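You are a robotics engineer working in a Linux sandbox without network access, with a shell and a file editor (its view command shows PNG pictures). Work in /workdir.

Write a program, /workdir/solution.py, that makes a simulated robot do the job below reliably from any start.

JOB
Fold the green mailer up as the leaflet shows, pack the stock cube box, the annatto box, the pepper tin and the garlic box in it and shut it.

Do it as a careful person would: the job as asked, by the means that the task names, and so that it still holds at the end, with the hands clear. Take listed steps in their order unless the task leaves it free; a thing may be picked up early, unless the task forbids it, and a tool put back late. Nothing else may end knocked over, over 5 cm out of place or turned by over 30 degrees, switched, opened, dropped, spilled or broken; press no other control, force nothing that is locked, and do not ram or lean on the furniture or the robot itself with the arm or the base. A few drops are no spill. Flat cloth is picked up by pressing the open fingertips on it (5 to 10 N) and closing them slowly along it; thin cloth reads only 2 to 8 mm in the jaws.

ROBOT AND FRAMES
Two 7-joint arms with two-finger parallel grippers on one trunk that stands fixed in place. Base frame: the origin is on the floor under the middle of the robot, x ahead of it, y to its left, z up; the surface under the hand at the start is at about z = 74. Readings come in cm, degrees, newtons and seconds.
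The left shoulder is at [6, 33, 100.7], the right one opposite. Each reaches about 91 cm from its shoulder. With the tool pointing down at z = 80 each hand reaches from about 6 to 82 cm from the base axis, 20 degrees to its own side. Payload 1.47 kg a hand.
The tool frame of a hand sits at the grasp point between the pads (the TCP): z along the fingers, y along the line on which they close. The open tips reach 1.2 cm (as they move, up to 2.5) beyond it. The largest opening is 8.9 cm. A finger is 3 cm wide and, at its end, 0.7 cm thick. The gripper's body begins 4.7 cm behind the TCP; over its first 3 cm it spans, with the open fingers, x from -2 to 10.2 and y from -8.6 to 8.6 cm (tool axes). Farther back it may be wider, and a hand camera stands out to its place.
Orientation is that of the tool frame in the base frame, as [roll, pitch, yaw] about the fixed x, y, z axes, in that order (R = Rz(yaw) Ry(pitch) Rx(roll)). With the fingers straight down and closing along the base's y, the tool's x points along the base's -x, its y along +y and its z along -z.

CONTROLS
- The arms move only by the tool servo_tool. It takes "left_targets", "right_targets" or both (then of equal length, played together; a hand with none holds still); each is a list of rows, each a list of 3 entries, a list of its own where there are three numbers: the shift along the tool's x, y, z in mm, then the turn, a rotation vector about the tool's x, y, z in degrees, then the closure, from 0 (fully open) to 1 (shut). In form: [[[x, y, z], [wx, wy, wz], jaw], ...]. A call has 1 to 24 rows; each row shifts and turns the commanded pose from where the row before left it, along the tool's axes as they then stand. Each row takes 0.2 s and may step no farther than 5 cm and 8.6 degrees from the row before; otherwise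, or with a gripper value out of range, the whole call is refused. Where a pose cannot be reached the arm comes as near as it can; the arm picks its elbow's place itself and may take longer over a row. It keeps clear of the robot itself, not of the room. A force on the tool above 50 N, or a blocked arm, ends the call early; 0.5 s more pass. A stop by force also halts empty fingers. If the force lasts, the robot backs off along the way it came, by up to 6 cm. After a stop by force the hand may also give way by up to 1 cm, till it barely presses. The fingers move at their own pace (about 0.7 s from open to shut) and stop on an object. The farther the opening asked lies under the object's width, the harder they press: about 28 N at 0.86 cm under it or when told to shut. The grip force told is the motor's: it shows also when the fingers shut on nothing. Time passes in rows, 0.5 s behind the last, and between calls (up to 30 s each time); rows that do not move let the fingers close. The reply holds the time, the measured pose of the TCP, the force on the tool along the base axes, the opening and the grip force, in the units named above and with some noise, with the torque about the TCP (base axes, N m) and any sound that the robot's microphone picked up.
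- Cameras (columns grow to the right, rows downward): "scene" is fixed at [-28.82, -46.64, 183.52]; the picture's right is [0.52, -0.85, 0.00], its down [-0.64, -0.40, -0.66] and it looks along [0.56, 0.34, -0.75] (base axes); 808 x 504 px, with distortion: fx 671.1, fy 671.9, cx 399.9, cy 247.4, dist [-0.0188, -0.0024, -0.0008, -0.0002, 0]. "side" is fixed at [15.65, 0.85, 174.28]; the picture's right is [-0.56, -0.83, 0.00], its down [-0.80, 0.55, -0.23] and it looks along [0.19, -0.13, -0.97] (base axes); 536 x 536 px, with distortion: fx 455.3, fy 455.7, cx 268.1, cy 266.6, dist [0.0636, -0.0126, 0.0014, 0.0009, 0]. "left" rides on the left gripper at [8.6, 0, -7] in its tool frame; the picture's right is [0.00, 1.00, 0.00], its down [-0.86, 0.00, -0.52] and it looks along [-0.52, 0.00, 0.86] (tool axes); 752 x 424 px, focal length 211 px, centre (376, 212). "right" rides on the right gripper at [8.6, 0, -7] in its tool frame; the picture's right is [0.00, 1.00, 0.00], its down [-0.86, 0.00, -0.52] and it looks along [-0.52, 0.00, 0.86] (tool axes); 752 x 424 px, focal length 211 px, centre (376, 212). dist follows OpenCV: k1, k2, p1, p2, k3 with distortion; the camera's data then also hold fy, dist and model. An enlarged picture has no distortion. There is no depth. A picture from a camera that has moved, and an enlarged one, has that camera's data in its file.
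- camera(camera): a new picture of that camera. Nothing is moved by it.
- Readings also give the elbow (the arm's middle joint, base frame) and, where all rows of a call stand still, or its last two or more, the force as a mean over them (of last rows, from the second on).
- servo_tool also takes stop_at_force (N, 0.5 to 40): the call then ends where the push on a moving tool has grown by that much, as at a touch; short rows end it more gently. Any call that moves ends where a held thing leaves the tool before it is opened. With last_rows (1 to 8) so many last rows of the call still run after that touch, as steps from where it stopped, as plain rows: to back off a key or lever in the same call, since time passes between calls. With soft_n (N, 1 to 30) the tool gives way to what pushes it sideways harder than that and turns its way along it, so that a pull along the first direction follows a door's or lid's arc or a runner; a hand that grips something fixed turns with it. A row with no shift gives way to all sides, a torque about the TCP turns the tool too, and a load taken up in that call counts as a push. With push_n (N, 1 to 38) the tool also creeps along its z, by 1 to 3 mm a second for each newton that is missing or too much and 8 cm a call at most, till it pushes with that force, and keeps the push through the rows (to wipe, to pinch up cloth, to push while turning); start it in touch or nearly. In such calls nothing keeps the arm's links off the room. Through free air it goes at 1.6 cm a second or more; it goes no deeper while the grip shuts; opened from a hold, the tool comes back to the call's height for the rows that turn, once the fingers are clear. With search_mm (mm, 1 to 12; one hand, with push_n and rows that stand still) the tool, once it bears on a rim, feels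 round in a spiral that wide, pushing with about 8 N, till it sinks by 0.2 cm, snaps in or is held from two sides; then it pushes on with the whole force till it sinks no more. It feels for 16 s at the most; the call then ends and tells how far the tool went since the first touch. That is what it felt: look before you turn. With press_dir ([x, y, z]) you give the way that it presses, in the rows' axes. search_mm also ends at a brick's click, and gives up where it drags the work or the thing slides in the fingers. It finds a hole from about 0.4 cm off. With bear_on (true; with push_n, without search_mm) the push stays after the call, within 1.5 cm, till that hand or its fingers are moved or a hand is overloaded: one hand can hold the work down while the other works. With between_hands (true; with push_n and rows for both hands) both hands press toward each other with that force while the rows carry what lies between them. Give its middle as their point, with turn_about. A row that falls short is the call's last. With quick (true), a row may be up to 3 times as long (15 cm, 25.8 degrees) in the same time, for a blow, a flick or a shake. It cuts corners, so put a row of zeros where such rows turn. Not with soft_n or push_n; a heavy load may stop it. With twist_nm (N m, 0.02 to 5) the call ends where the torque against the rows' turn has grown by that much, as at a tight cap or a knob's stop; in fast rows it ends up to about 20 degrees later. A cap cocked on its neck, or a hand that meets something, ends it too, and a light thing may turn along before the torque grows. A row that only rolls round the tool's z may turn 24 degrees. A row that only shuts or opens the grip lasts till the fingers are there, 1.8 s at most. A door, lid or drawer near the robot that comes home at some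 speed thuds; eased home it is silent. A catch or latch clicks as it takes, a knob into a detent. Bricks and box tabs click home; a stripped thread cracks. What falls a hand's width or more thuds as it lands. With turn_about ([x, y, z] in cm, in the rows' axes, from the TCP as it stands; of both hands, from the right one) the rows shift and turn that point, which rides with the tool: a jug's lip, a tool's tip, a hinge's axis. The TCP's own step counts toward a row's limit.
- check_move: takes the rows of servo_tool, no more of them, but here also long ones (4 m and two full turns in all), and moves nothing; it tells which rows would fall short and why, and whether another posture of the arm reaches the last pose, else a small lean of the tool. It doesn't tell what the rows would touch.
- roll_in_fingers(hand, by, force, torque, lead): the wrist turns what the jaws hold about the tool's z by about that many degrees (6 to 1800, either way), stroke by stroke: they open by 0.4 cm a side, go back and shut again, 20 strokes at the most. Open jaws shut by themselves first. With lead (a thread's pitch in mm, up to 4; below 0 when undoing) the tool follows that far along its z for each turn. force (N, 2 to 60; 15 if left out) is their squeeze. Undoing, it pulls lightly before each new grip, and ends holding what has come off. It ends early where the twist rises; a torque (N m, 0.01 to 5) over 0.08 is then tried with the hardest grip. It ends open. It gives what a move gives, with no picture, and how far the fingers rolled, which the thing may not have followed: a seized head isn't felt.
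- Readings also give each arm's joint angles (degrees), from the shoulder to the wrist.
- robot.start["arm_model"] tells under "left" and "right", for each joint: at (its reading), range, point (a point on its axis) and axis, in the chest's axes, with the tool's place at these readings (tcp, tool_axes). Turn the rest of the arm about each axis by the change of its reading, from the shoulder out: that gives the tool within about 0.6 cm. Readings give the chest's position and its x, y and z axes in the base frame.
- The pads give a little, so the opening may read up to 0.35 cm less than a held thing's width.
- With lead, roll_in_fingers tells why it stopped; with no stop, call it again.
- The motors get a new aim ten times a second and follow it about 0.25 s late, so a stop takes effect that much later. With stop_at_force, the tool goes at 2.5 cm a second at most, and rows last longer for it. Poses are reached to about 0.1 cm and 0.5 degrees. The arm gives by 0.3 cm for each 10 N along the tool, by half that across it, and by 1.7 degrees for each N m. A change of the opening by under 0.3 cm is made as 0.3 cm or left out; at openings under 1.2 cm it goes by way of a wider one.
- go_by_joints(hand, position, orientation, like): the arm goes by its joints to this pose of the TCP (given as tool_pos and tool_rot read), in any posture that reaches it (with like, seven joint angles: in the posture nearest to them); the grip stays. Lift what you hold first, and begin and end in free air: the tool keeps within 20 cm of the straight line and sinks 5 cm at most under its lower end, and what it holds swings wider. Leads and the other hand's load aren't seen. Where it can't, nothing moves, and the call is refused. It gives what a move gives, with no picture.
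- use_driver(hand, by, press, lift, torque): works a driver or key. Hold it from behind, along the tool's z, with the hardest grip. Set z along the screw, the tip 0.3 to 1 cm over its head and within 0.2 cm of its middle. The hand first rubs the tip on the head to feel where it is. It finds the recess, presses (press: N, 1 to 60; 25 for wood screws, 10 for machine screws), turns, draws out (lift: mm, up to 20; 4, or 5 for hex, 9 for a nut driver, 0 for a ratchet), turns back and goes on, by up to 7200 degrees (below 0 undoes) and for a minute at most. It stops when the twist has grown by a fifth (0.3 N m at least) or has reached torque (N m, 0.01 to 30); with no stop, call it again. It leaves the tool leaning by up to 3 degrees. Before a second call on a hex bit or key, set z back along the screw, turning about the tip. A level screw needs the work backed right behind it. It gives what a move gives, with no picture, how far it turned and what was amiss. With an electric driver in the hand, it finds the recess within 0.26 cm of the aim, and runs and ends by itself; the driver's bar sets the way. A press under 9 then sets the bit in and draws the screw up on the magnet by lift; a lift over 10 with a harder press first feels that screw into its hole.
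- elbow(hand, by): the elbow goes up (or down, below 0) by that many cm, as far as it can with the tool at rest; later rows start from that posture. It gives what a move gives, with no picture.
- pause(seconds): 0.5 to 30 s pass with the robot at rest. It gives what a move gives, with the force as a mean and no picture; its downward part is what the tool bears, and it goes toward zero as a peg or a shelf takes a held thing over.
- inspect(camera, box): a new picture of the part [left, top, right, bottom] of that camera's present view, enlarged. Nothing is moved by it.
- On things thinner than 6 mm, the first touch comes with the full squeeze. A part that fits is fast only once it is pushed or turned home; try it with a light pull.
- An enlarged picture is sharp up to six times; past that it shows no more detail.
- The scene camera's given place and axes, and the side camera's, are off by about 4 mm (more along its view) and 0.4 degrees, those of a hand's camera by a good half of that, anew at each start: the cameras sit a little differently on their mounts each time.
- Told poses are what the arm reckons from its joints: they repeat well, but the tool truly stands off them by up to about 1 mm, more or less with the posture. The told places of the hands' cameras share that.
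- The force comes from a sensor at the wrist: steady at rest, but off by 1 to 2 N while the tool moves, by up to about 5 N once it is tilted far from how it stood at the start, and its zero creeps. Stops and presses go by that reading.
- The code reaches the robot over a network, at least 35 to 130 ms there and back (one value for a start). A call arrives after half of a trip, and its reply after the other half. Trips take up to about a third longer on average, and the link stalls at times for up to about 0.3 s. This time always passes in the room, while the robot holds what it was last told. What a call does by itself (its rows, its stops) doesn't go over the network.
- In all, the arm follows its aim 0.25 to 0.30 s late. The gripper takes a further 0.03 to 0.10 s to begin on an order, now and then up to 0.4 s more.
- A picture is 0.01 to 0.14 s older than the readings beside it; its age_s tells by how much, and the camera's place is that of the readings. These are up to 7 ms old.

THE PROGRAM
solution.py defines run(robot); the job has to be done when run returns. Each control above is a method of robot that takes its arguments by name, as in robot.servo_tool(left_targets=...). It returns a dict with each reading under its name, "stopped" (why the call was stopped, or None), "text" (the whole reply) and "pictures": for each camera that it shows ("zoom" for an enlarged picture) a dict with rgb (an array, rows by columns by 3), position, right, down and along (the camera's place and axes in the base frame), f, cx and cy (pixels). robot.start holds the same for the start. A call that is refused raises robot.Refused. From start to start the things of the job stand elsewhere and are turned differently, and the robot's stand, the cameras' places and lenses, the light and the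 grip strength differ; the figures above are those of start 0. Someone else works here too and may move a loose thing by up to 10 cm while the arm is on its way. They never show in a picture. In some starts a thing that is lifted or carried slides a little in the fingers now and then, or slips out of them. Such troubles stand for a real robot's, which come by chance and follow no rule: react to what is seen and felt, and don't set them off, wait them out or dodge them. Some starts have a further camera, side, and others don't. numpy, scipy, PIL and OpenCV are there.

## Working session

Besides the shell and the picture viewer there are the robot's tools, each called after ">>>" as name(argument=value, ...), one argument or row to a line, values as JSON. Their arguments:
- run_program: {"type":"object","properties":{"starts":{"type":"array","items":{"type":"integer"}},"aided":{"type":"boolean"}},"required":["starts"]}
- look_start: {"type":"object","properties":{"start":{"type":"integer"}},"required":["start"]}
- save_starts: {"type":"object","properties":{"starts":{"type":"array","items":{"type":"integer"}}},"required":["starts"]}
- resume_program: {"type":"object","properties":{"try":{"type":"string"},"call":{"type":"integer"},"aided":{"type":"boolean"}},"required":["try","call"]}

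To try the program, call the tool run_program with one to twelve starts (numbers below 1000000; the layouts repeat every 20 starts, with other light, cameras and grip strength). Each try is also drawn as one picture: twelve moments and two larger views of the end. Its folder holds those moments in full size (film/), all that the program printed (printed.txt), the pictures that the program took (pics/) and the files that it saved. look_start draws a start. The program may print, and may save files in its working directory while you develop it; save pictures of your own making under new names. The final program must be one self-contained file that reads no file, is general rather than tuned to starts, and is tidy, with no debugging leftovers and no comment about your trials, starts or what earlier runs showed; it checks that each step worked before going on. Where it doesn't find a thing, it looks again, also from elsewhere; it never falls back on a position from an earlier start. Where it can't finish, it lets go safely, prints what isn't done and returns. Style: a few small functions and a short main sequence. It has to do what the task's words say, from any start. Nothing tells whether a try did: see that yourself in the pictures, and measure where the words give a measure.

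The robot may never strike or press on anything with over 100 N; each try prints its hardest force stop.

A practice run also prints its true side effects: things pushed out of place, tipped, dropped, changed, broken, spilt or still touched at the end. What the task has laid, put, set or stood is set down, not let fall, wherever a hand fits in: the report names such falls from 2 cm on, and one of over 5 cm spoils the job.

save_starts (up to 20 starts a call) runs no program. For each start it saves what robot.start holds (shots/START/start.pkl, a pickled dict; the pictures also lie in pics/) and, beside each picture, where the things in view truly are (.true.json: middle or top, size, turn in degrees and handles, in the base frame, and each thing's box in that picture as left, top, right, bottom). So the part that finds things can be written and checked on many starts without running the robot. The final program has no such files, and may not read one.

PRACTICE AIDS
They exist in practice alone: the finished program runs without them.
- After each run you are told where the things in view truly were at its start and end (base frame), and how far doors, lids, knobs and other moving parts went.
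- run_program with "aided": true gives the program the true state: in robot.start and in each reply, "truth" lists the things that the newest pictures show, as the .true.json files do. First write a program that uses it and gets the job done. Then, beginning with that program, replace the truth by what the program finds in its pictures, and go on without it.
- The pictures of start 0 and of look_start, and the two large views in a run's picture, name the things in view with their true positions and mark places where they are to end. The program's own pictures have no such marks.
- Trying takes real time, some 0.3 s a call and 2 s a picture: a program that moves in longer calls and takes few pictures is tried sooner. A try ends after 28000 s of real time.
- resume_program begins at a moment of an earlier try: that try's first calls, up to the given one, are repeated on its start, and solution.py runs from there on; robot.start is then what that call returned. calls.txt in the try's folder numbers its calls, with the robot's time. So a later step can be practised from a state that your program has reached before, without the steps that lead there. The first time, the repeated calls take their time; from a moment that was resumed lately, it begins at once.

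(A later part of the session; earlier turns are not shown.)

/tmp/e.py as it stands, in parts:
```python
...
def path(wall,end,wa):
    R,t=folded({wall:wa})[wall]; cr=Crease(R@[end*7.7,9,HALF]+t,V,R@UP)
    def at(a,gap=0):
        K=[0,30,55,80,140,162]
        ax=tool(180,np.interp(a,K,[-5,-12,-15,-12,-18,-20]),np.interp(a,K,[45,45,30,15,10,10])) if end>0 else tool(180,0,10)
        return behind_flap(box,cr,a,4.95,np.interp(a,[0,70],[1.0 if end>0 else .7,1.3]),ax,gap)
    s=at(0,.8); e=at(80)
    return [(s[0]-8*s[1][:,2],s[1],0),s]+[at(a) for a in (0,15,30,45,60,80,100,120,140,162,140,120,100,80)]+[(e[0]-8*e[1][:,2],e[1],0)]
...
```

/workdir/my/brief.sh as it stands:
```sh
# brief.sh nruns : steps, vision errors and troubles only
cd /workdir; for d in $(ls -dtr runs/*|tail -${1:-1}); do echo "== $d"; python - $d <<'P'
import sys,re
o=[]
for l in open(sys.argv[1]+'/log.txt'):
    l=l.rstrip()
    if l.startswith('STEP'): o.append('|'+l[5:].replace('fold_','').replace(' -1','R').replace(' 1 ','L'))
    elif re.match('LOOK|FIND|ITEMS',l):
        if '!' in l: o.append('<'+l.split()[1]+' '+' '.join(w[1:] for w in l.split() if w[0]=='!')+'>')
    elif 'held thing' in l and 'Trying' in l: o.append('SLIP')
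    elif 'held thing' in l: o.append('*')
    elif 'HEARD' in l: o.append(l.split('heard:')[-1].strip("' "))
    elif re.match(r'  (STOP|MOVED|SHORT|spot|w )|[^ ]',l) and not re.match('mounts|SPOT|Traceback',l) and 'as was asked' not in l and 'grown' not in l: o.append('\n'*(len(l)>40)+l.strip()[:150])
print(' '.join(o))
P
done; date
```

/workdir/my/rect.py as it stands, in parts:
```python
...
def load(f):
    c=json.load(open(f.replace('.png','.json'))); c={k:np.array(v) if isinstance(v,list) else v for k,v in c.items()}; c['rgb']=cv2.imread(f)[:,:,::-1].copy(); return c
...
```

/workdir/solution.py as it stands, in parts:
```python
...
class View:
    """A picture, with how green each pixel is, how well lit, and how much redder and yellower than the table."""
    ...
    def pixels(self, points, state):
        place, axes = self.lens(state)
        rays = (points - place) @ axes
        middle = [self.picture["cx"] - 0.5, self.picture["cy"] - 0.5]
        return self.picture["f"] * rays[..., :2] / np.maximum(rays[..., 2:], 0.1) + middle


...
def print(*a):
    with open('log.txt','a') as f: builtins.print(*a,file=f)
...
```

>>> run_program(
  starts=[36,35,29,34,32,31,24,30],
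  aided=true,
)

```text
start 36: the program ran to its end; ended at 1364 s after 663 calls; force stops 0; side effects: none; picture: runs/068_start36/film.png
truly, at the start (base frame, cm): green mailer middle [31.8, 21.8, 74.1], turned -91.0 degrees; stock cube box middle [33.7, -28.4, 75.8], turned -4.0 degrees; green mailer inside top [32.2, 21.8, 74.3], turned -91.0 degrees; annatto box middle [33.8, -21.4, 75.8], turned -11.0 degrees; pepper tin middle [35.5, -14.5, 75.8], turned -5.0 degrees; garlic box middle [35.6, -7.5, 75.8], turned -9.0 degrees; green mailer back wall middle [40.1, 21.6, 74.1], turned to -0.0 degrees (shut 90.0, open 0.0); green mailer lid middle [48.2, 21.4, 74.1], turned to -0.0 degrees (shut 90.0, open 0.0); green mailer right back ear middle [39.7, 10.3, 74.1], turned to 0.0 degrees (shut 90.0, open 0.0); green mailer right lid wing middle [48.0, 11.1, 74.1], turned to 0.0 degrees (shut 90.0, open 0.0); green mailer tuck flap middle [56.0, 21.3, 74.1], turned to -0.0 degrees (shut 90.0, open 0.0); green mailer right outer wall middle [31.5, 9.6, 74.1], turned to -0.0 degrees (shut 90.0, open 0.0); seasoning board middle [34.7, -17.2, 75.6], turned -7.0 degrees; green mailer right wall top middle [31.4, 6.3, 74.1], turned to 0.0 degrees (shut 90.0, open 0.0); green mailer left lid wing middle [48.5, 31.8, 74.1], turned to 0.0 degrees (shut 90.0, open 0.0); green mailer left back ear middle [40.2, 33.0, 74.1], turned to 0.0 degrees (shut 90.0, open 0.0)
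truly, at the end (base frame, cm): green mailer middle [34.4, 24.8, 74.1], turned -66.0 degrees; stock cube box middle [32.5, 27.1, 75.1], turned -156.0 degrees; green mailer inside top [34.7, 25.0, 74.3], turned -66.0 degrees; annatto box middle [35.3, 21.7, 75.1], turned 24.0 degrees; pepper tin middle [35.7, 22.0, 76.8], turned 24.0 degrees; garlic box middle [33.5, 27.5, 76.8], turned 24.0 degrees; green mailer left wall top middle [30.7, 33.1, 80.0], turned to 86.1 degrees (shut 90.0, open 0.0); green mailer right wall top middle [38.0, 16.5, 80.0], turned to 83.4 degrees (shut 90.0, open 0.0); green mailer left outer wall middle [30.6, 33.4, 77.1], turned to 89.5 degrees (shut 90.0, open 0.0); green mailer left lid wing middle [31.1, 32.2, 77.7], turned to 94.4 degrees (shut 90.0, open 0.0); green mailer left back ear middle [33.5, 34.2, 76.9], turned to 89.5 degrees (shut 90.0, open 0.0); green mailer left inner wall middle [30.9, 32.7, 77.1], turned to 93.1 degrees (shut 90.0, open 0.0); green mailer right front ear middle [35.1, 15.3, 77.0], turned to 89.5 degrees (shut 90.0, open 0.0); green mailer left front ear middle [27.9, 31.8, 77.0], turned to 89.5 degrees (shut 90.0, open 0.0); green mailer right lid wing middle [37.6, 17.4, 77.7], turned to 92.6 degrees (shut 90.0, open 0.0); green mailer right outer wall middle [38.1, 16.2, 77.1], turned to 89.6 degrees (shut 90.0, open 0.0)
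truly, parts that move: green mailer back wall turns from 90 (shut) to 0 (open) degrees: -0 at the start, -0.1 to 146.5 on the way, 91.3 at the end; green mailer lid turns from 90 (shut) to 0 (open) degrees: -0 at the start, -6.3 to 89.7 on the way, 89.7 at the end; green mailer right back ear turns from 90 (shut) to 0 (open) degrees: 0 at the start, -24.2 to 151.8 on the way, 89.5 at the end; green mailer right lid wing turns from 90 (shut) to 0 (open) degrees: 0 at the start, 0 to 156.2 on the way, 92.6 at the end; green mailer tuck flap turns from 90 (shut) to 0 (open) degrees: -0 at the start, -0 to 113.6 on the way, 89.9 at the end; green mailer right outer wall turns from 90 (shut) to 0 (open) degrees: -0 at the start, -0 to 90.4 on the way, 89.6 at the end; green mailer right wall top turns from 90 (shut) to 0 (open) degrees: 0 at the start, -0.4 to 99.2 on the way, 83.4 at the end; green mailer left lid wing turns from 90 (shut) to 0 (open) degrees: 0 at the start, 0 to 159.2 on the way, 94.4 at the end

start 35: the program ran to its end; ended at 1437 s after 681 calls; force stops 0; side effects: none; picture: runs/068_start35/film.png
truly, at the start (base frame, cm): green mailer middle [37.4, 13.9, 74.1], turned -102.0 degrees; stock cube box middle [43.6, -12.7, 75.8], turned -90.0 degrees; green mailer inside top [37.8, 13.8, 74.3], turned -102.0 degrees; annatto box middle [50.6, -12.3, 75.8], turned -97.0 degrees; pepper tin middle [57.5, -13.5, 75.8], turned -91.0 degrees; garlic box middle [64.6, -13.0, 75.8], turned -95.0 degrees; green mailer back wall middle [45.6, 12.2, 74.1], turned to -0.0 degrees (shut 90.0, open 0.0); green mailer lid middle [53.5, 10.5, 74.1], turned to -0.0 degrees (shut 90.0, open 0.0); green mailer left back ear middle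 [47.8, 23.3, 74.1], turned to 0.0 degrees (shut 90.0, open 0.0); seasoning board middle [54.8, -12.9, 75.6], turned -93.0 degrees; green mailer right back ear middle [43.1, 1.1, 74.1], turned to 0.0 degrees (shut 90.0, open 0.0); green mailer left outer wall middle [40.0, 25.9, 74.1], turned to -0.0 degrees (shut 90.0, open 0.0); green mailer left lid wing middle [55.7, 20.6, 74.1], turned to 0.0 degrees (shut 90.0, open 0.0); green mailer right lid wing middle [51.4, 0.4, 74.1], turned to 0.0 degrees (shut 90.0, open 0.0); green mailer right outer wall middle [34.9, 1.9, 74.1], turned to -0.0 degrees (shut 90.0, open 0.0); green mailer front wall middle [29.3, 15.6, 74.1], turned to 0.0 degrees (shut 90.0, open 0.0)
truly, at the end (base frame, cm): green mailer middle [40.0, 22.8, 74.1], turned -70.0 degrees; stock cube box middle [39.4, 25.6, 75.1], turned 21.0 degrees; green mailer inside top [40.4, 23.0, 74.3], turned -70.0 degrees; annatto box middle [41.0, 20.0, 75.1], turned 21.0 degrees; pepper tin middle [41.8, 20.2, 76.8], turned -159.0 degrees; garlic box middle [39.2, 25.7, 76.8], turned -160.0 degrees; green mailer left wall top middle [36.9, 31.3, 80.0], turned to 83.6 degrees (shut 90.0, open 0.0); green mailer right wall top middle [43.2, 14.4, 80.0], turned to 82.9 degrees (shut 90.0, open 0.0); green mailer left lid wing middle [37.2, 30.4, 77.8], turned to 94.1 degrees (shut 90.0, open 0.0); green mailer left outer wall middle [36.8, 31.6, 77.1], turned to 89.6 degrees (shut 90.0, open 0.0); green mailer left front ear middle [34.0, 30.2, 77.0], turned to 89.5 degrees (shut 90.0, open 0.0); green mailer left inner wall middle [37.0, 30.9, 77.2], turned to 95.7 degrees (shut 90.0, open 0.0); green mailer left back ear middle [39.7, 32.3, 76.9], turned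 to 89.5 degrees (shut 90.0, open 0.0); green mailer right front ear middle [40.3, 13.3, 77.0], turned to 89.5 degrees (shut 90.0, open 0.0); green mailer right lid wing middle [42.9, 15.2, 77.8], turned to 91.4 degrees (shut 90.0, open 0.0); green mailer right outer wall middle [43.3, 14.1, 77.1], turned to 89.6 degrees (shut 90.0, open 0.0)
truly, parts that move: green mailer back wall turns from 90 (shut) to 0 (open) degrees: -0 at the start, -0.1 to 145.1 on the way, 91.3 at the end; green mailer lid turns from 90 (shut) to 0 (open) degrees: -0 at the start, -6.3 to 89.5 on the way, 89.5 at the end; green mailer left back ear turns from 90 (shut) to 0 (open) degrees: 0 at the start, -8.7 to 153.6 on the way, 89.5 at the end; green mailer right back ear turns from 90 (shut) to 0 (open) degrees: 0 at the start, -20.5 to 151.4 on the way, 89.5 at the end; green mailer left outer wall turns from 90 (shut) to 0 (open) degrees: -0 at the start, -0.1 to 90.5 on the way, 89.6 at the end; green mailer left lid wing turns from 90 (shut) to 0 (open) degrees: 0 at the start, 0 to 158.5 on the way, 94.1 at the end; green mailer right lid wing turns from 90 (shut) to 0 (open) degrees: 0 at the start, 0 to 154.2 on the way, 91.4 at the end; green mailer right outer wall turns from 90 (shut) to 0 (open) degrees: -0 at the start, -0 to 90.4 on the way, 89.6 at the end

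start 29: the program ran to its end; ended at 1404 s after 686 calls; force stops 0; side effects: none; picture: runs/068_start29/film.png
truly, at the start (base frame, cm): green mailer middle [40.1, 22.7, 74.1], turned -109.0 degrees; stock cube box middle [46.4, -3.9, 75.8], turned -132.0 degrees; green mailer inside top [40.5, 22.6, 74.3], turned -109.0 degrees; annatto box middle [51.9, -8.2, 75.8], turned -139.0 degrees; pepper tin middle [56.3, -13.7, 75.8], turned -133.0 degrees; garlic box middle [61.9, -18.0, 75.8], turned -137.0 degrees; seasoning board middle [54.6, -11.5, 75.6], turned -135.0 degrees; green mailer back wall middle [48.0, 20.0, 74.1], turned to -0.0 degrees (shut 90.0, open 0.0); green mailer left back ear middle [51.5, 30.8, 74.1], turned to 0.0 degrees (shut 90.0, open 0.0); green mailer left outer wall middle [44.1, 34.3, 74.1], turned to -0.0 degrees (shut 90.0, open 0.0); green mailer right inner wall middle [34.1, 5.0, 74.1], turned to 0.0 degrees (shut 90.0, open 0.0); green mailer right lid wing middle [52.5, 7.6, 74.1], turned to 0.0 degrees (shut 90.0, open 0.0); green mailer right back ear middle [44.2, 9.3, 74.1], turned to 0.0 degrees (shut 90.0, open 0.0); green mailer left wall top middle [45.1, 37.4, 74.1], turned to 0.0 degrees (shut 90.0, open 0.0); green mailer lid middle [55.7, 17.4, 74.1], turned to -0.0 degrees (shut 90.0, open 0.0); green mailer left lid wing middle [59.1, 27.2, 74.1], turned to 0.0 degrees (shut 90.0, open 0.0)
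truly, at the end (base frame, cm): green mailer middle [39.7, 24.7, 74.1], turned -66.0 degrees; stock cube box middle [39.3, 27.6, 75.1], turned 24.0 degrees; green mailer inside top [40.1, 24.9, 74.3], turned -66.0 degrees; annatto box middle [41.1, 21.8, 75.1], turned 24.0 degrees; garlic box middle [38.8, 27.5, 76.8], turned 23.0 degrees; green mailer left wall top middle [36.1, 33.0, 80.0], turned to 82.1 degrees (shut 90.0, open 0.0); green mailer right wall top middle [43.3, 16.5, 80.0], turned to 83.4 degrees (shut 90.0, open 0.0); green mailer left lid wing middle [36.5, 32.1, 77.7], turned to 93.9 degrees (shut 90.0, open 0.0); green mailer left outer wall middle [35.9, 33.3, 77.1], turned to 89.6 degrees (shut 90.0, open 0.0); green mailer left inner wall middle [36.2, 32.6, 77.2], turned to 97.1 degrees (shut 90.0, open 0.0); green mailer left front ear middle [33.3, 31.8, 77.0], turned to 89.5 degrees (shut 90.0, open 0.0); green mailer left back ear middle [38.8, 34.2, 76.9], turned to 89.5 degrees (shut 90.0, open 0.0); green mailer right front ear middle [40.5, 15.3, 77.0], turned to 89.5 degrees (shut 90.0, open 0.0); green mailer right lid wing middle [42.9, 17.3, 77.7], turned to 93.3 degrees (shut 90.0, open 0.0); green mailer right outer wall middle [43.5, 16.2, 77.1], turned to 89.6 degrees (shut 90.0, open 0.0); green mailer right inner wall middle [43.2, 16.8, 77.2], turned to 95.9 degrees (shut 90.0, open 0.0)
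truly, parts that move: green mailer back wall turns from 90 (shut) to 0 (open) degrees: -0 at the start, -0.1 to 145.7 on the way, 91.3 at the end; green mailer left back ear turns from 90 (shut) to 0 (open) degrees: 0 at the start, -9.6 to 154.5 on the way, 89.5 at the end; green mailer left outer wall turns from 90 (shut) to 0 (open) degrees: -0 at the start, -0 to 90.5 on the way, 89.6 at the end; green mailer right inner wall turns from 90 (shut) to 0 (open) degrees: 0 at the start, 0 to 104.6 on the way, 95.9 at the end; green mailer right lid wing turns from 90 (shut) to 0 (open) degrees: 0 at the start, 0 to 157.4 on the way, 93.3 at the end; green mailer right back ear turns from 90 (shut) to 0 (open) degrees: 0 at the start, -22.1 to 152.6 on the way, 89.5 at the end; green mailer left wall top turns from 90 (shut) to 0 (open) degrees: 0 at the start, 0 to 88.9 on the way, 82.1 at the end; green mailer lid turns from 90 (shut) to 0 (open) degrees: -0 at the start, -7 to 89.6 on the way, 89.6 at the end

start 34: the program ran to its end; ended at 1407 s after 688 calls; force stops 0; side effects: none; picture: runs/068_start34/film.png
truly, at the start (base frame, cm): green mailer middle [31.1, 28.2, 74.1], turned -87.0 degrees; stock cube box middle [60.0, -3.4, 75.8], turned 100.0 degrees; green mailer inside top [31.5, 28.2, 74.3], turned -87.0 degrees; annatto box middle [53.1, -5.0, 75.8], turned 93.0 degrees; pepper tin middle [46.1, -5.1, 75.8], turned 99.0 degrees; garlic box middle [39.2, -6.8, 75.8], turned 95.0 degrees; seasoning board middle [48.9, -5.2, 75.6], turned 97.0 degrees; green mailer back wall middle [39.4, 28.6, 74.1], turned to -0.0 degrees (shut 90.0, open 0.0); green mailer right back ear middle [39.9, 17.3, 74.1], turned to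 0.0 degrees (shut 90.0, open 0.0); green mailer lid middle [47.6, 29.1, 74.1], turned to -0.0 degrees (shut 90.0, open 0.0); green mailer right lid wing middle [48.2, 18.7, 74.1], turned to 0.0 degrees (shut 90.0, open 0.0); green mailer right outer wall middle [31.8, 15.9, 74.1], turned to -0.0 degrees (shut 90.0, open 0.0); green mailer right wall top middle [31.9, 12.7, 74.1], turned to 0.0 degrees (shut 90.0, open 0.0); green mailer right inner wall middle [32.1, 9.5, 74.1], turned to 0.0 degrees (shut 90.0, open 0.0); green mailer left back ear middle [38.7, 40.0, 74.1], turned to 0.0 degrees (shut 90.0, open 0.0); green mailer tuck flap middle [55.3, 29.5, 74.1], turned to -0.0 degrees (shut 90.0, open 0.0)
truly, at the end (base frame, cm): green mailer middle [33.6, 27.1, 74.1], turned -63.0 degrees; stock cube box middle [32.9, 30.1, 75.1], turned 27.0 degrees; green mailer inside top [33.9, 27.2, 74.3], turned -63.0 degrees; annatto box middle [35.0, 24.4, 75.1], turned -153.0 degrees; pepper tin middle [35.4, 24.7, 76.8], turned -154.0 degrees; garlic box middle [32.6, 29.9, 76.8], turned -154.0 degrees; green mailer left wall top middle [29.6, 35.1, 80.0], turned to 83.9 degrees (shut 90.0, open 0.0); green mailer right wall top middle [37.6, 19.0, 80.0], turned to 81.7 degrees (shut 90.0, open 0.0); green mailer left outer wall middle [29.4, 35.4, 77.1], turned to 89.5 degrees (shut 90.0, open 0.0); green mailer left lid wing middle [30.0, 34.3, 77.7], turned to 94.8 degrees (shut 90.0, open 0.0); green mailer left back ear middle [32.2, 36.5, 76.9], turned to 89.5 degrees (shut 90.0, open 0.0); green mailer left inner wall middle [29.7, 34.8, 77.2], turned to 95.4 degrees (shut 90.0, open 0.0); green mailer right front ear middle [34.9, 17.6, 77.0], turned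 to 89.5 degrees (shut 90.0, open 0.0); green mailer left front ear middle [26.8, 33.8, 77.0], turned to 89.5 degrees (shut 90.0, open 0.0); green mailer right lid wing middle [37.2, 19.8, 77.7], turned to 93.4 degrees (shut 90.0, open 0.0); green mailer right outer wall middle [37.8, 18.7, 77.1], turned to 89.6 degrees (shut 90.0, open 0.0)
truly, parts that move: green mailer back wall turns from 90 (shut) to 0 (open) degrees: -0 at the start, -0.1 to 145.4 on the way, 91.3 at the end; green mailer right back ear turns from 90 (shut) to 0 (open) degrees: 0 at the start, -21.3 to 152.3 on the way, 89.5 at the end; green mailer lid turns from 90 (shut) to 0 (open) degrees: -0 at the start, -7 to 90.1 on the way, 90.1 at the end; green mailer right lid wing turns from 90 (shut) to 0 (open) degrees: 0 at the start, 0 to 157.4 on the way, 93.4 at the end; green mailer right outer wall turns from 90 (shut) to 0 (open) degrees: -0 at the start, -0 to 90.4 on the way, 89.6 at the end; green mailer right wall top turns from 90 (shut) to 0 (open) degrees: 0 at the start, -0.4 to 99.3 on the way, 81.7 at the end; green mailer right inner wall turns from 90 (shut) to 0 (open) degrees: 0 at the start, 0 to 109.4 on the way, 97.5 at the end; green mailer left back ear turns from 90 (shut) to 0 (open) degrees: 0 at the start, -9.1 to 155.6 on the way, 89.5 at the end

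start 32: the program ran to its end; ended at 1393 s after 678 calls; force stops 0; side effects: none; picture: runs/068_start32/film.png
truly, at the start (base frame, cm): green mailer middle [33.1, 4.7, 74.1], turned -98.0 degrees; stock cube box middle [42.6, -21.6, 75.8], turned -90.0 degrees; green mailer inside top [33.5, 4.7, 74.3], turned -98.0 degrees; annatto box middle [49.7, -21.1, 75.8], turned -97.0 degrees; pepper tin middle [56.6, -22.3, 75.8], turned -91.0 degrees; garlic box middle [63.6, -21.8, 75.8], turned -95.0 degrees; green mailer left back ear middle [42.9, 14.8, 74.1], turned to 0.0 degrees (shut 90.0, open 0.0); green mailer left lid wing middle [51.0, 12.5, 74.1], turned to 0.0 degrees (shut 90.0, open 0.0); green mailer back wall middle [41.3, 3.5, 74.1], turned to -0.0 degrees (shut 90.0, open 0.0); green mailer left outer wall middle [34.9, 16.9, 74.1], turned to -0.0 degrees (shut 90.0, open 0.0); green mailer lid middle [49.4, 2.3, 74.1], turned to -0.0 degrees (shut 90.0, open 0.0); green mailer left wall top middle [35.4, 20.1, 74.1], turned to 0.0 degrees (shut 90.0, open 0.0); green mailer left inner wall middle [35.9, 23.2, 74.1], turned to 0.0 degrees (shut 90.0, open 0.0); green mailer tuck flap middle [57.1, 1.2, 74.1], turned to -0.0 degrees (shut 90.0, open 0.0); green mailer left front ear middle [26.7, 17.2, 74.1], turned to -0.0 degrees (shut 90.0, open 0.0); green mailer right lid wing middle [47.9, -7.9, 74.1], turned to 0.0 degrees (shut 90.0, open 0.0)
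truly, at the end (base frame, cm): green mailer middle [35.8, 14.1, 74.1], turned -79.0 degrees; stock cube box middle [35.0, 16.6, 75.1], turned 12.0 degrees; green mailer inside top [36.2, 14.2, 74.3], turned -79.0 degrees; annatto box middle [36.5, 10.9, 75.1], turned 12.0 degrees; pepper tin middle [37.4, 11.1, 76.8], turned -168.0 degrees; garlic box middle [35.7, 16.9, 76.8], turned -168.0 degrees; green mailer left wall top middle [34.1, 23.0, 80.0], turned to 81.0 degrees (shut 90.0, open 0.0); green mailer left lid wing middle [34.2, 22.0, 77.8], turned to 94.0 degrees (shut 90.0, open 0.0); green mailer left outer wall middle [34.0, 23.3, 77.1], turned to 89.6 degrees (shut 90.0, open 0.0); green mailer right wall top middle [37.6, 5.3, 80.0], turned to 84.2 degrees (shut 90.0, open 0.0); green mailer left inner wall middle [34.1, 22.6, 77.2], turned to 98.2 degrees (shut 90.0, open 0.0); green mailer left front ear middle [31.1, 22.4, 77.0], turned to 89.5 degrees (shut 90.0, open 0.0); green mailer left back ear middle [37.0, 23.6, 76.9], turned to 89.5 degrees (shut 90.0, open 0.0); green mailer right front ear middle [34.6, 4.7, 77.0], turned to 89.5 degrees (shut 90.0, open 0.0); green mailer right lid wing middle [37.4, 6.2, 77.8], turned to 92.6 degrees (shut 90.0, open 0.0); green mailer right outer wall middle [37.7, 5.0, 77.1], turned to 89.5 degrees (shut 90.0, open 0.0)
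truly, parts that move: green mailer left back ear turns from 90 (shut) to 0 (open) degrees: 0 at the start, -8.7 to 156.3 on the way, 89.5 at the end; green mailer left lid wing turns from 90 (shut) to 0 (open) degrees: 0 at the start, 0 to 158.6 on the way, 94 at the end; green mailer back wall turns from 90 (shut) to 0 (open) degrees: -0 at the start, -0 to 145.3 on the way, 91.3 at the end; green mailer left outer wall turns from 90 (shut) to 0 (open) degrees: -0 at the start, -0 to 90.6 on the way, 89.6 at the end; green mailer lid turns from 90 (shut) to 0 (open) degrees: -0 at the start, -6.5 to 89.4 on the way, 89.4 at the end; green mailer left wall top turns from 90 (shut) to 0 (open) degrees: 0 at the start, 0 to 88.5 on the way, 81 at the end; green mailer left inner wall turns from 90 (shut) to 0 (open) degrees: 0 at the start, 0 to 110.3 on the way, 98.2 at the end; green mailer tuck flap turns from 90 (shut) to 0 (open) degrees: -0 at the start, -0 to 115 on the way, 90.2 at the end

start 31: the program ran to its end; ended at 1355 s after 643 calls; force stops 0; side effects: none; picture: runs/068_start31/film.png
truly, at the start (base frame, cm): green mailer middle [44.8, 21.9, 74.1], turned -111.0 degrees; stock cube box middle [55.4, -18.9, 75.8], turned 102.0 degrees; green mailer inside top [45.2, 21.8, 74.3], turned -111.0 degrees; annatto box middle [48.7, -20.8, 75.8], turned 95.0 degrees; pepper tin middle [41.6, -21.2, 75.8], turned 101.0 degrees; garlic box middle [34.9, -23.1, 75.8], turned 97.0 degrees; seasoning board middle [44.5, -21.1, 75.6], turned 99.0 degrees; green mailer right outer wall middle [40.4, 10.5, 74.1], turned to -0.0 degrees (shut 90.0, open 0.0); green mailer right back ear middle [48.4, 8.4, 74.1], turned to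 0.0 degrees (shut 90.0, open 0.0); green mailer back wall middle [52.6, 19.0, 74.1], turned to -0.0 degrees (shut 90.0, open 0.0); green mailer right wall top middle [39.3, 7.4, 74.1], turned to 0.0 degrees (shut 90.0, open 0.0); green mailer front wall middle [37.1, 24.9, 74.1], turned to 0.0 degrees (shut 90.0, open 0.0); green mailer right front ear middle [33.1, 14.2, 74.1], turned to -0.0 degrees (shut 90.0, open 0.0); green mailer right inner wall middle [38.2, 4.5, 74.1], turned to 0.0 degrees (shut 90.0, open 0.0); green mailer right lid wing middle [56.5, 6.4, 74.1], turned to 0.0 degrees (shut 90.0, open 0.0); green mailer lid middle [60.2, 16.1, 74.1], turned to -0.0 degrees (shut 90.0, open 0.0)
truly, at the end (base frame, cm): green mailer middle [44.9, 20.8, 74.1], turned -74.0 degrees; stock cube box middle [45.3, 23.7, 75.1], turned -164.0 degrees; green mailer inside top [45.3, 20.9, 74.3], turned -74.0 degrees; annatto box middle [46.2, 17.8, 75.1], turned -164.0 degrees; pepper tin middle [46.6, 18.0, 76.8], turned -164.0 degrees; garlic box middle [44.7, 23.8, 76.8], turned -164.0 degrees; green mailer left wall top middle [42.4, 29.4, 80.0], turned to 80.1 degrees (shut 90.0, open 0.0); green mailer right wall top middle [47.4, 12.1, 80.0], turned to 85.5 degrees (shut 90.0, open 0.0); green mailer left front ear middle [39.4, 28.6, 77.0], turned to 89.5 degrees (shut 90.0, open 0.0); green mailer left lid wing middle [42.7, 28.5, 77.8], turned to 94.7 degrees (shut 90.0, open 0.0); green mailer left outer wall middle [42.3, 29.8, 77.1], turned to 89.6 degrees (shut 90.0, open 0.0); green mailer left inner wall middle [42.5, 29.1, 77.2], turned to 99.1 degrees (shut 90.0, open 0.0); green mailer right front ear middle [44.5, 11.3, 77.0], turned to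 89.5 degrees (shut 90.0, open 0.0); green mailer left back ear middle [45.2, 30.3, 76.9], turned to 89.5 degrees (shut 90.0, open 0.0); green mailer right lid wing middle [47.2, 13.0, 77.8], turned to 93.3 degrees (shut 90.0, open 0.0); green mailer right outer wall middle [47.5, 11.8, 77.1], turned to 89.5 degrees (shut 90.0, open 0.0)
truly, parts that move: green mailer right outer wall turns from 90 (shut) to 0 (open) degrees: -0 at the start, -0 to 90.4 on the way, 89.5 at the end; green mailer right back ear turns from 90 (shut) to 0 (open) degrees: 0 at the start, -22 to 151.8 on the way, 89.5 at the end; green mailer back wall turns from 90 (shut) to 0 (open) degrees: -0 at the start, -0.1 to 145.7 on the way, 91.3 at the end; green mailer right wall top turns from 90 (shut) to 0 (open) degrees: 0 at the start, -0.4 to 98.9 on the way, 85.5 at the end; green mailer front wall turns from 90 (shut) to 0 (open) degrees: 0 at the start, 0 to 140.2 on the way, 89.1 at the end; green mailer right front ear turns from 90 (shut) to 0 (open) degrees: -0 at the start, -7.8 to 151.4 on the way, 89.5 at the end; green mailer right inner wall turns from 90 (shut) to 0 (open) degrees: 0 at the start, 0 to 106.3 on the way, 93.8 at the end; green mailer right lid wing turns from 90 (shut) to 0 (open) degrees: 0 at the start, 0 to 157.3 on the way, 93.3 at the end

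start 24: the program ran to its end; ended at 1384 s after 678 calls; force stops 0; side effects: none; picture: runs/068_start24/film.png
truly, at the start (base frame, cm): green mailer middle [33.3, 2.8, 74.1], turned -80.0 degrees; stock cube box middle [29.0, -36.2, 75.8], turned -58.0 degrees; green mailer inside top [33.7, 2.9, 74.3], turned -80.0 degrees; annatto box middle [34.7, -32.1, 75.8], turned -65.0 degrees; pepper tin middle [41.2, -29.3, 75.8], turned -59.0 degrees; garlic box middle [46.9, -25.2, 75.8], turned -63.0 degrees; green mailer back wall middle [41.5, 4.3, 74.1], turned to -0.0 degrees (shut 90.0, open 0.0); green mailer right back ear middle [43.2, -7.0, 74.1], turned to 0.0 degrees (shut 90.0, open 0.0); green mailer lid middle [49.5, 5.6, 74.1], turned to -0.0 degrees (shut 90.0, open 0.0); green mailer right outer wall middle [35.3, -9.2, 74.1], turned to -0.0 degrees (shut 90.0, open 0.0); green mailer left back ear middle [39.4, 15.4, 74.1], turned to 0.0 degrees (shut 90.0, open 0.0); green mailer front wall middle [25.1, 1.4, 74.1], turned to 0.0 degrees (shut 90.0, open 0.0); green mailer right lid wing middle [51.3, -4.5, 74.1], turned to 0.0 degrees (shut 90.0, open 0.0); green mailer left outer wall middle [31.2, 14.9, 74.1], turned to -0.0 degrees (shut 90.0, open 0.0); green mailer right wall top middle [35.9, -12.4, 74.1], turned to 0.0 degrees (shut 90.0, open 0.0); green mailer left lid wing middle [47.8, 15.8, 74.1], turned to 0.0 degrees (shut 90.0, open 0.0)
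truly, at the end (base frame, cm): green mailer middle [35.7, 9.9, 74.1], turned -82.0 degrees; stock cube box middle [36.2, 12.9, 75.1], turned -172.0 degrees; green mailer inside top [36.1, 10.0, 74.3], turned -82.0 degrees; annatto box middle [35.7, 6.8, 75.1], turned 9.0 degrees; pepper tin middle [36.7, 6.9, 76.8], turned 9.0 degrees; garlic box middle [35.1, 12.9, 76.8], turned 8.0 degrees; green mailer left wall top middle [34.4, 18.8, 80.0], turned to 80.3 degrees (shut 90.0, open 0.0); green mailer left lid wing middle [34.5, 17.9, 77.7], turned to 94.2 degrees (shut 90.0, open 0.0); green mailer left outer wall middle [34.3, 19.2, 77.1], turned to 89.6 degrees (shut 90.0, open 0.0); green mailer right wall top middle [37.0, 1.0, 80.0], turned to 85.9 degrees (shut 90.0, open 0.0); green mailer left inner wall middle [34.4, 18.5, 77.2], turned to 98.9 degrees (shut 90.0, open 0.0); green mailer left front ear middle [31.3, 18.4, 77.0], turned to 89.5 degrees (shut 90.0, open 0.0); green mailer left back ear middle [37.3, 19.2, 76.9], turned to 89.5 degrees (shut 90.0, open 0.0); green mailer right front ear middle [33.9, 0.5, 77.0], turned to 89.5 degrees (shut 90.0, open 0.0); green mailer right lid wing middle [36.8, 1.9, 77.7], turned to 93.8 degrees (shut 90.0, open 0.0); green mailer right outer wall middle [37.0, 0.6, 77.1], turned to 89.5 degrees (shut 90.0, open 0.0)
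truly, parts that move: green mailer back wall turns from 90 (shut) to 0 (open) degrees: -0 at the start, -0.1 to 145.2 on the way, 91.3 at the end; green mailer right back ear turns from 90 (shut) to 0 (open) degrees: 0 at the start, -20.8 to 151.5 on the way, 89.5 at the end; green mailer lid turns from 90 (shut) to 0 (open) degrees: -0 at the start, -7.6 to 89.8 on the way, 89.8 at the end; green mailer right outer wall turns from 90 (shut) to 0 (open) degrees: -0 at the start, -0 to 90.4 on the way, 89.5 at the end; green mailer left back ear turns from 90 (shut) to 0 (open) degrees: 0 at the start, -8.7 to 153 on the way, 89.5 at the end; green mailer front wall turns from 90 (shut) to 0 (open) degrees: 0 at the start, 0 to 140 on the way, 89.1 at the end; green mailer right lid wing turns from 90 (shut) to 0 (open) degrees: 0 at the start, 0 to 158.2 on the way, 93.8 at the end; green mailer left outer wall turns from 90 (shut) to 0 (open) degrees: -0 at the start, -0.1 to 90.5 on the way, 89.6 at the end

start 30: the program ran to its end; ended at 1306 s after 639 calls; force stops 0; side effects: none; picture: runs/068_start30/film.png
truly, at the start (base frame, cm): green mailer middle [42.3, 17.2, 74.1], turned -73.0 degrees; stock cube box middle [68.7, -8.8, 75.8], turned 99.0 degrees; green mailer inside top [42.7, 17.3, 74.3], turned -73.0 degrees; annatto box middle [61.8, -10.3, 75.8], turned 92.0 degrees; pepper tin middle [54.8, -10.2, 75.8], turned 98.0 degrees; garlic box middle [47.9, -11.7, 75.8], turned 94.0 degrees; green mailer left back ear middle [46.9, 30.4, 74.1], turned to 0.0 degrees (shut 90.0, open 0.0); green mailer left outer wall middle [38.8, 28.9, 74.1], turned to -0.0 degrees (shut 90.0, open 0.0); green mailer back wall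 middle [50.3, 19.5, 74.1], turned to -0.0 degrees (shut 90.0, open 0.0); green mailer left wall top middle [37.9, 32.0, 74.1], turned to 0.0 degrees (shut 90.0, open 0.0); green mailer left lid wing middle [55.2, 31.8, 74.1], turned to 0.0 degrees (shut 90.0, open 0.0); green mailer left inner wall middle [37.0, 35.1, 74.1], turned to 0.0 degrees (shut 90.0, open 0.0); green mailer lid middle [58.1, 21.9, 74.1], turned to -0.0 degrees (shut 90.0, open 0.0); green mailer left front ear middle [31.2, 25.7, 74.1], turned to -0.0 degrees (shut 90.0, open 0.0); green mailer front wall middle [34.4, 14.8, 74.1], turned to 0.0 degrees (shut 90.0, open 0.0); green mailer tuck flap middle [65.5, 24.1, 74.1], turned to -0.0 degrees (shut 90.0, open 0.0)
truly, at the end (base frame, cm): green mailer middle [44.1, 23.6, 74.1], turned -73.0 degrees; stock cube box middle [44.4, 26.8, 75.1], turned 18.0 degrees; green mailer inside top [44.5, 23.7, 74.3], turned -73.0 degrees; annatto box middle [45.3, 20.7, 75.1], turned -162.0 degrees; pepper tin middle [45.9, 21.0, 76.8], turned -162.0 degrees; garlic box middle [43.5, 26.6, 76.8], turned -162.0 degrees; green mailer left wall top middle [41.4, 32.2, 80.0], turned to 79.8 degrees (shut 90.0, open 0.0); green mailer right wall top middle [46.7, 15.0, 80.0], turned to 81.1 degrees (shut 90.0, open 0.0); green mailer left front ear middle [38.5, 31.3, 77.0], turned to 89.5 degrees (shut 90.0, open 0.0); green mailer left lid wing middle [41.7, 31.2, 77.7], turned to 94.5 degrees (shut 90.0, open 0.0); green mailer left outer wall middle [41.3, 32.5, 77.1], turned to 89.6 degrees (shut 90.0, open 0.0); green mailer left inner wall middle [41.5, 31.8, 77.2], turned to 99.3 degrees (shut 90.0, open 0.0); green mailer right front ear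 middle [43.8, 14.1, 77.0], turned to 89.5 degrees (shut 90.0, open 0.0); green mailer left back ear middle [44.2, 33.1, 76.9], turned to 89.5 degrees (shut 90.0, open 0.0); green mailer right lid wing middle [46.5, 15.9, 77.7], turned to 93.5 degrees (shut 90.0, open 0.0); green mailer right outer wall middle [46.8, 14.6, 77.1], turned to 89.6 degrees (shut 90.0, open 0.0)
truly, parts that move: green mailer left back ear turns from 90 (shut) to 0 (open) degrees: 0 at the start, -8.6 to 153.1 on the way, 89.5 at the end; green mailer left outer wall turns from 90 (shut) to 0 (open) degrees: -0 at the start, -0.1 to 90.4 on the way, 89.6 at the end; green mailer back wall turns from 90 (shut) to 0 (open) degrees: -0 at the start, -0.1 to 145.1 on the way, 91.3 at the end; green mailer left wall top turns from 90 (shut) to 0 (open) degrees: 0 at the start, 0 to 88.3 on the way, 79.8 at the end; green mailer left lid wing turns from 90 (shut) to 0 (open) degrees: 0 at the start, 0 to 159.5 on the way, 94.5 at the end; green mailer left inner wall turns from 90 (shut) to 0 (open) degrees: 0 at the start, 0 to 110 on the way, 99.3 at the end; green mailer lid turns from 90 (shut) to 0 (open) degrees: -0 at the start, -6.9 to 89.7 on the way, 89.7 at the end; green mailer left front ear turns from 90 (shut) to 0 (open) degrees: -0 at the start, -7.4 to 151.9 on the way, 89.5 at the end
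```

```bash
cd /workdir && sh my/brief.sh 8 | sed -E 's/ <[0-9]+ [xy][+-]0\.[23]>//g'
```

```text
== runs/068_start30
spot stock c 0.61 [-0.4  0.6] 1 |33 crease_walls |92 set_back * |134 shift_mailer 22 11 <143 back+3.4 lid-3.7> |164 earR front |188 earR back |202 nudge back * <239 back+2.7 lid-3.6> |239 earLfront * <252 back+2.7> <261 back+2.9 lid-3.7> <275 x+0.3 back+3.5 lid-4.2> |275 earLback <289 back+2.7> |289 roll_side 1 w 0.93 click, click <314 heading+1.3 lid-3.2> |314 roll_sideR w 0.95 click, click <360 y+0.5> |360 wingR <373 y+0.4> |373 wing 1 |419 put_in stock cube box 3 spot stock c 0.42 [-0.4  0.6] 1 set 0.8 |456 put_in annatto box -3 set 0.7 |491 put_in pepper tin -3 set 2.5 |526 put_in garlic box 3 set 2.4 |561 lower_lid |579 crease_tuck <590 y+0.4 lid+3.1> |607 tuck_in * <639 tuck+10.1> DONE
== runs/068_start31
|33 crease_walls |94 set_back * |136 shift_mailer 22 11 |167 earR front |192 earR back |206 nudge back * |243 earLfront * |279 earLback |293 roll_side 1 w 0.93 click, click |318 roll_sideR * w 0.96 click, click |365 wingR |378 wing 1 <412 x+0.4> |424 put_in stock cube box 3 <444 x+0.4> set 0.7 |459 put_in annatto box -3 set 0.7 |494 put_in pepper tin -3 set 2.4 |529 put_in garlic box 3 set 2.4 |564 lower_lid |582 crease_tuck |611 tuck_in * <643 tuck+14.6> DONE
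== runs/068_start36
|34 crease_walls |94 set_back * |135 shift_mailer 22 11 |166 earR front |190 earR back |204 nudge back * |241 earLfront * |277 earLback |291 roll_side 1 * w 0.92 click, click |317 roll_sideR w 0.95 click, click |363 wingR |376 wing 1 |422 put_in stock cube box 3 <431 x+0.4> set 1.2 |479 put_in annatto box -3 set 0.8 |514 put_in pepper tin -3 set 2.5 |549 put_in garlic box 3 set 2.5 |584 lower_lid |602 crease_tuck <631 lid+3.3> |631 tuck_in * DONE
== runs/068_start29
|34 crease_walls |97 set_back * |139 shift_mailer 22 11 |170 earR front |194 earR back |208 nudge back * |245 earLfront * |281 earLback |295 roll_side 1 w 0.94 click, click |320 roll_sideR w 0.97 click, click |366 wingR |379 wing 1 |425 put_in stock cube box 3 set 0.8 |482 put_in annatto box -3 set 0.8 |517 put_in pepper tin -3 set 2.5 |552 put_in garlic box 3 
MOVED 558 garlic box [61.9, -18.0, 75.8] [56.7, -14.4, 75.8] 
Trying again: the garlic box is not where it was spot garlic  0.42 [0.5 0.4] -1 |572 put_in garlic box 3 set 2.6 |607 lower_lid |625 crease_tuck |654 tuck_in * <686 tuck-5.0> DONE
== runs/068_start24
|32 crease_walls |91 set_back * |132 shift_mailer 22 11 |162 earR front |186 earR back |200 nudge back * |237 earLfront * |273 earLback |287 roll_side 1 w 0.92 click, click |312 roll_sideR * w 0.92 click, click |359 wingR <372 y+0.4> |372 wing 1 |418 put_in stock cube box 3 set 0.8 |475 put_in annatto box -3 set 0.8 |510 put_in pepper tin -3 set 2.5 |545 put_in garlic box 3 set 2.5 |580 lower_lid |598 crease_tuck * SLIP |636 tuck_in <647 y+0.3 lid+3.1> <678 tuck+10.2> DONE
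== runs/068_start32
|33 crease_walls 
Trying again: it found no way there; nothing moved |87 set_back * |128 shift_mailer 22 11 |181 earR front |205 earR back |219 nudge back * |256 earLfront * |292 earLback |306 roll_side 1 w 0.91 click, click <331 x+0.3 y-0.3> |331 roll_sideR w 0.91 click, click <377 lid+3.6> |377 wingR |390 wing 1 <411 x+0.2 y-0.4> <424 x+0.3 y-0.3 Lw-4.5> |436 put_in stock cube box 3 <445 x+0.2 y-0.4> <478 x+0.3 y-0.4> set 1.1 |493 put_in annatto box -3 <513 x+0.3 y-0.4> set 0.7 |528 put_in pepper tin -3 <548 x+0.3 y-0.3> set 3.1 |563 put_in garlic box 3 <583 x+0.3 y-0.3> set 2.5 |598 lower_lid |616 crease_tuck <645 lid+3.7> |645 tuck_in * DONE
== runs/068_start34
|32 crease_walls |94 set_back * |136 shift_mailer 22 11 |166 earR front |191 earR back |205 nudge back * |242 earLfront * |278 earLback |292 roll_side 1 * w 0.92 click, click |318 roll_sideR w 0.92 click, click |364 wingR |377 wing 1 |423 put_in stock cube box 3 spot stock c 0.42 [-0.1 -0.5] -0 spot stock c 0.42 [-0.1 -0.5] -0 
Trying again: the stock cube box is not where it was spot stock c 0.42 [ 0.3 -0.1] -1 |469 put_in stock cube box 3 spot stock c 0.47 [-0.5  0.1] 3 set 0.8 |504 put_in annatto box -3 set 0.8 |539 put_in pepper tin -3 set 2.4 |574 put_in garlic box 3 set 2.5 |609 lower_lid |627 crease_tuck |656 tuck_in * <688 tuck+10.5> DONE
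== runs/068_start35
|33 crease_walls |92 set_back * |133 shift_mailer 22 11 |186 earR front |210 earR back |224 nudge back * |261 earLfront * |297 earLback |311 roll_side 1 w 0.92 click, click |336 roll_sideR w 0.92 click, click |382 wingR |395 wing 1 |441 put_in stock cube box 3 set 0.8 |498 put_in annatto box -3 set 0.8 |533 put_in pepper tin -3 set 2.8 |568 put_in garlic box 3 set 2.5 |603 lower_lid |621 crease_tuck <649 heading+1.2> |649 tuck_in * <681 tuck+9.9> DONE
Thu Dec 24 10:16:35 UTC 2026
```

```bash
cd /workdir; sed -n '/crease_walls/,/set_back/p' runs/068_start32/log.txt | tail -9 | cut -c1-120; sed -n '70,78p' runs/068_start32/calls.txt | cut -c1-100 | tr '\n' ';'; grep -E "^7[0-7] " runs/068_start32/joints.txt; sed -n '/crease_tuck/,/tuck_in/p' runs/068_start24/log.txt | cut -c1-200; sed -n '614,626p' runs/068_start24/calls.txt | cut -c1-100| tr '\n' ';'; ls runs/068_start34/look04* runs/068_start30/look04* runs/067_start38/look04* | tr '\n' ' '
```

```text
  peel 39 r16.30 ex-2.1 back=35 lid=2 Fl[-1  0 22] Fr[-5 -1  2] M [ 1.1 -0.1  3.4] 0 36
  sw back=85 front=4 Fl[ 0  0 23] M [ 5.2 -0.1  5.7] 0 87
  sw back=45 front=44 Fl[ 0  0 23] Fr[ 2 -2  2] M [ 1.6 -0.1  4. ] 0 45
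  sw front=90 Fr[-1 -1  3]
  sw Rfe=-6 front=140 lid=-0 Lfe=-6 Fr[-1  1  4]
  held Rfe=-8 Lfe=-8 Fr[-1  0  3]
Trying again: it found no way there; nothing moved
LOOK 87 [33.3  4.9] -8 front=83 back=42 lid=-1
STEP 87 set_back
70 131.4 s go_by_joints;71 133.0 s servo_tool;72 137.7 s servo_tool;73 141.7 s servo_tool;74 154.3 s pause;75 156.7 s servo_tool;76 158.7 s servo_tool;77 161.1 s servo_tool;78 163.0 s servo_tool;70 g [ 13 -40   1 141   1  79 104] [ 68 -14 -14 157  72  13 -96]
71 s [ 13 -40   1 140   1  79 104] [ 68 -14 -14 157  72  13 -96]
72 s [ 13 -40   1 140   1  79 104] [  72    2  -13  152  118   15 -138]
73 s [ 13 -40   1 140   1  79 104] [ 50  28 -24 132  73  75 -95]
74 p [ 13 -40   1 140   1  79 104] [ 50  28 -24 131  73  75 -95]
75 s [ 13 -40   1 140   1  79 104] [  74    3  -12  151  138   11 -158]
76 s [ 13 -40   1 140   1  79 104] [  74    3  -12  150  138   11 -158]
77 s [ 13 -39   1 140   1  79 104] [  81  -14  -17  160  118    2 -138]
STEP 598 crease_tuck
  backed lid=57 Fl[ 3  0 14] Fr[ 0 -1 -2]
LOOK 609 [35.9 10.2] 9 lid=60 !y+0.3
  -8.55 tuck=47 front=91 lid=86 Fl[ 3  0 14] Fr[-4  0  0] M [-0.  -0.3  0.1] -1 
  sw tuck=96 lid=60 Fl[ 5  0 14] Fr[-3  0  0] M [-0.  -0.3  0.1] -1 
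  sw tuck=55 lid=56 Fl[ 5  0 14] M [-0.  -0.3  0.1] -1 
  STOP 623 stopped (left hand): the held thing left the tool; the commanded pose is no
Trying again: stopped (left hand): the held thing left the tool; the commanded pose is now the measured one
LOOK 636 [35.7 10. ] 8 lid=55 tuck=54
STEP 636 tuck_in
614 1243.3 s servo_tool;615 1248.7 s servo_tool;616 1250.1 s servo_tool;617 1252.7 s servo_tool;618 1255.9 s servo_tool;619 1264.5 s pause;620 1267.7 s servo_tool;621 1270.3 s servo_tool;622 1271.7 s servo_tool;623 1276.0 s go_by_joints;624 1277.7 s servo_tool;625 1279.1 s servo_tool;626 1280.7 s servo_tool;runs/067_start38/look0401.pkl runs/067_start38/look0415.pkl runs/067_start38/look0427.pkl runs/067_start38/look0449.pkl runs/067_start38/look0464.pkl runs/067_start38/look0484.pkl runs/067_start38/look0499.pkl runs/068_start30/look0407.pkl runs/068_start30/look0419.pkl runs/068_start30/look0441.pkl runs/068_start30/look0456.pkl runs/068_start30/look0476.pkl runs/068_start30/look0491.pkl runs/068_start34/look0411.pkl runs/068_start34/look0423.pkl runs/068_start34/look0432.pkl runs/068_start34/look0446.pkl runs/068_start34/look0469.pkl runs/068_start34/look0489.pkl 
```

```bash
cd /workdir && grep -E "^(7[7-9]|8[0-7]) " runs/068_start32/joints.txt; sed -n '78,88p' runs/068_start32/calls.txt | cut -c1-100 | tr '\n' ';'; echo; grep -E "^(7[6-9]|8[0-4]) " runs/068_start24/joints.txt; export OMP_NUM_THREADS=1; cat > my/glare.py <<'P'
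import sys,pickle,numpy as np,cv2; sys.path.insert(0,'/workdir')
import solution as S
S.spot_note=lambda it,b:setattr(it,'score',b)
ims=[]
for f in ('068_start34/look0469','068_start34/look0489','068_start30/look0441','067_start38/look0449'):
    tag,shots,before,T,things=pickle.load(open(f'runs/{f}.pkl','rb'))
    th=pickle.load(open(f'runs/{f[:11]}/'+{'34':'look0446','30':'look0419','38':'look0427'}[f[9:11]]+'.pkl','rb'))[4]['stock cube box']
    for c,p in shots[:3]:
        if c!='right' or p['position'][2]>100: continue
        v=S.View(c,p); x,y=v.pixels(np.array(th['centre'])+[0,0,.85],before['state']).round().astype(int)
        crop=cv2.getRectSubPix(p['rgb'],(130,130),(int(x),int(y))); t=np.dstack([cv2.getRectSubPix(np.float32(v.tint[...,k]),(130,130),(int(x),int(y))) for k in(0,1)])
        ims.append(np.vstack([crop,np.uint8(np.dstack([(t[...,0]>-.05)&(t[...,0]<.5)&(t[...,1]>.35)]*3)*255)])); print(f,crop[55:75,55:75].mean((0,1)),np.median(t[55:75,55:75],(0,1)).round(2).tolist())
cv2.imwrite('my/m.png',cv2.resize(np.hstack(ims)[...,::-1],None,fx=1.4,fy=1.4))
P
python my/glare.py
```

```text
77 s [ 13 -39   1 140   1  79 104] [  81  -14  -17  160  118    2 -138]
78 s [ 13 -39   1 140   1  79 104] [ 137  -47  -51  130  126  -55 -157]
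79 s [ 13 -15   0 122   0  73  94] [ 137  -47  -51  129  126  -55 -157]
81 s [ 14 -44   0 143   0  81  96] [ 137  -47  -51  129  126  -55 -157]
83 g [ 14 -44   0 143   0  81  96] [ 28 -32   2 136   1  76 129]
84 s [ 14 -44   0 143   0  81  96] [ 28 -32   2 136   1  76 129]
86 s [ 14 -44   0 143   0  81  96] [ 36 -46  13 143  10  82 142]
78 163.0 s servo_tool;79 164.5 s servo_tool;80 164.6 s camera;81 166.3 s servo_tool;82 166.4 s camera;83 172.8 s go_by_joints;84 174.2 s servo_tool;85 174.3 s camera;86 175.7 s servo_tool;87 175.8 s camera;88 184.7 s go_by_joints;
76 s [ 16 -38   2 140   1  78 107] [  47    0   -3  155   84   29 -134]
77 s [ 16 -38   2 140   1  78 107] [ 35  34 -11 118  51  81 -94]
78 p [ 16 -38   2 140   1  78 107] [ 35  34 -11 118  51  81 -94]
79 s [ 16 -38   2 140   1  78 107] [  48   -1   -1  157   97   24 -146]
80 s [ 16 -38   2 140   1  78 107] [  49   -1    0  157   97   24 -145]
81 s [ 16 -38   2 140   1  78 107] [  47  -18   -6  165   72   26 -125]
82 s [ 16 -38   2 140   1  78 107] [ 32 -44   0 152  36  57 -86]
83 g [ 16 -38   2 140   1  78 107] [ 23 -20   2 127   1  74 104]
84 s [ 16 -38   2 140   1  78 107] [ 23 -20   2 127   1  74 104]
068_start34/look0469 [219.7 214.4 196.9] [0.05000000074505806, 0.10999999940395355]
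068_start34/look0469 [225.2 199.  127. ] [0.15000000596046448, 0.46000000834465027]
068_start34/look0489 [228.5 220.9 200.1] [0.05999999865889549, 0.14000000059604645]
068_start30/look0441 [254.8 254.8 254.7] [-0.05999999865889549, -0.029999999329447746]
068_start30/look0441 [247.3 211.4 137.4] [0.09000000357627869, 0.38999998569488525]
067_start38/look0449 [221.4 229.  228.5] [0.0, 0.05999999865889549]
067_start38/look0449 [205.6 174.4  71.6] [0.1899999976158142, 0.8700000047683716]
```

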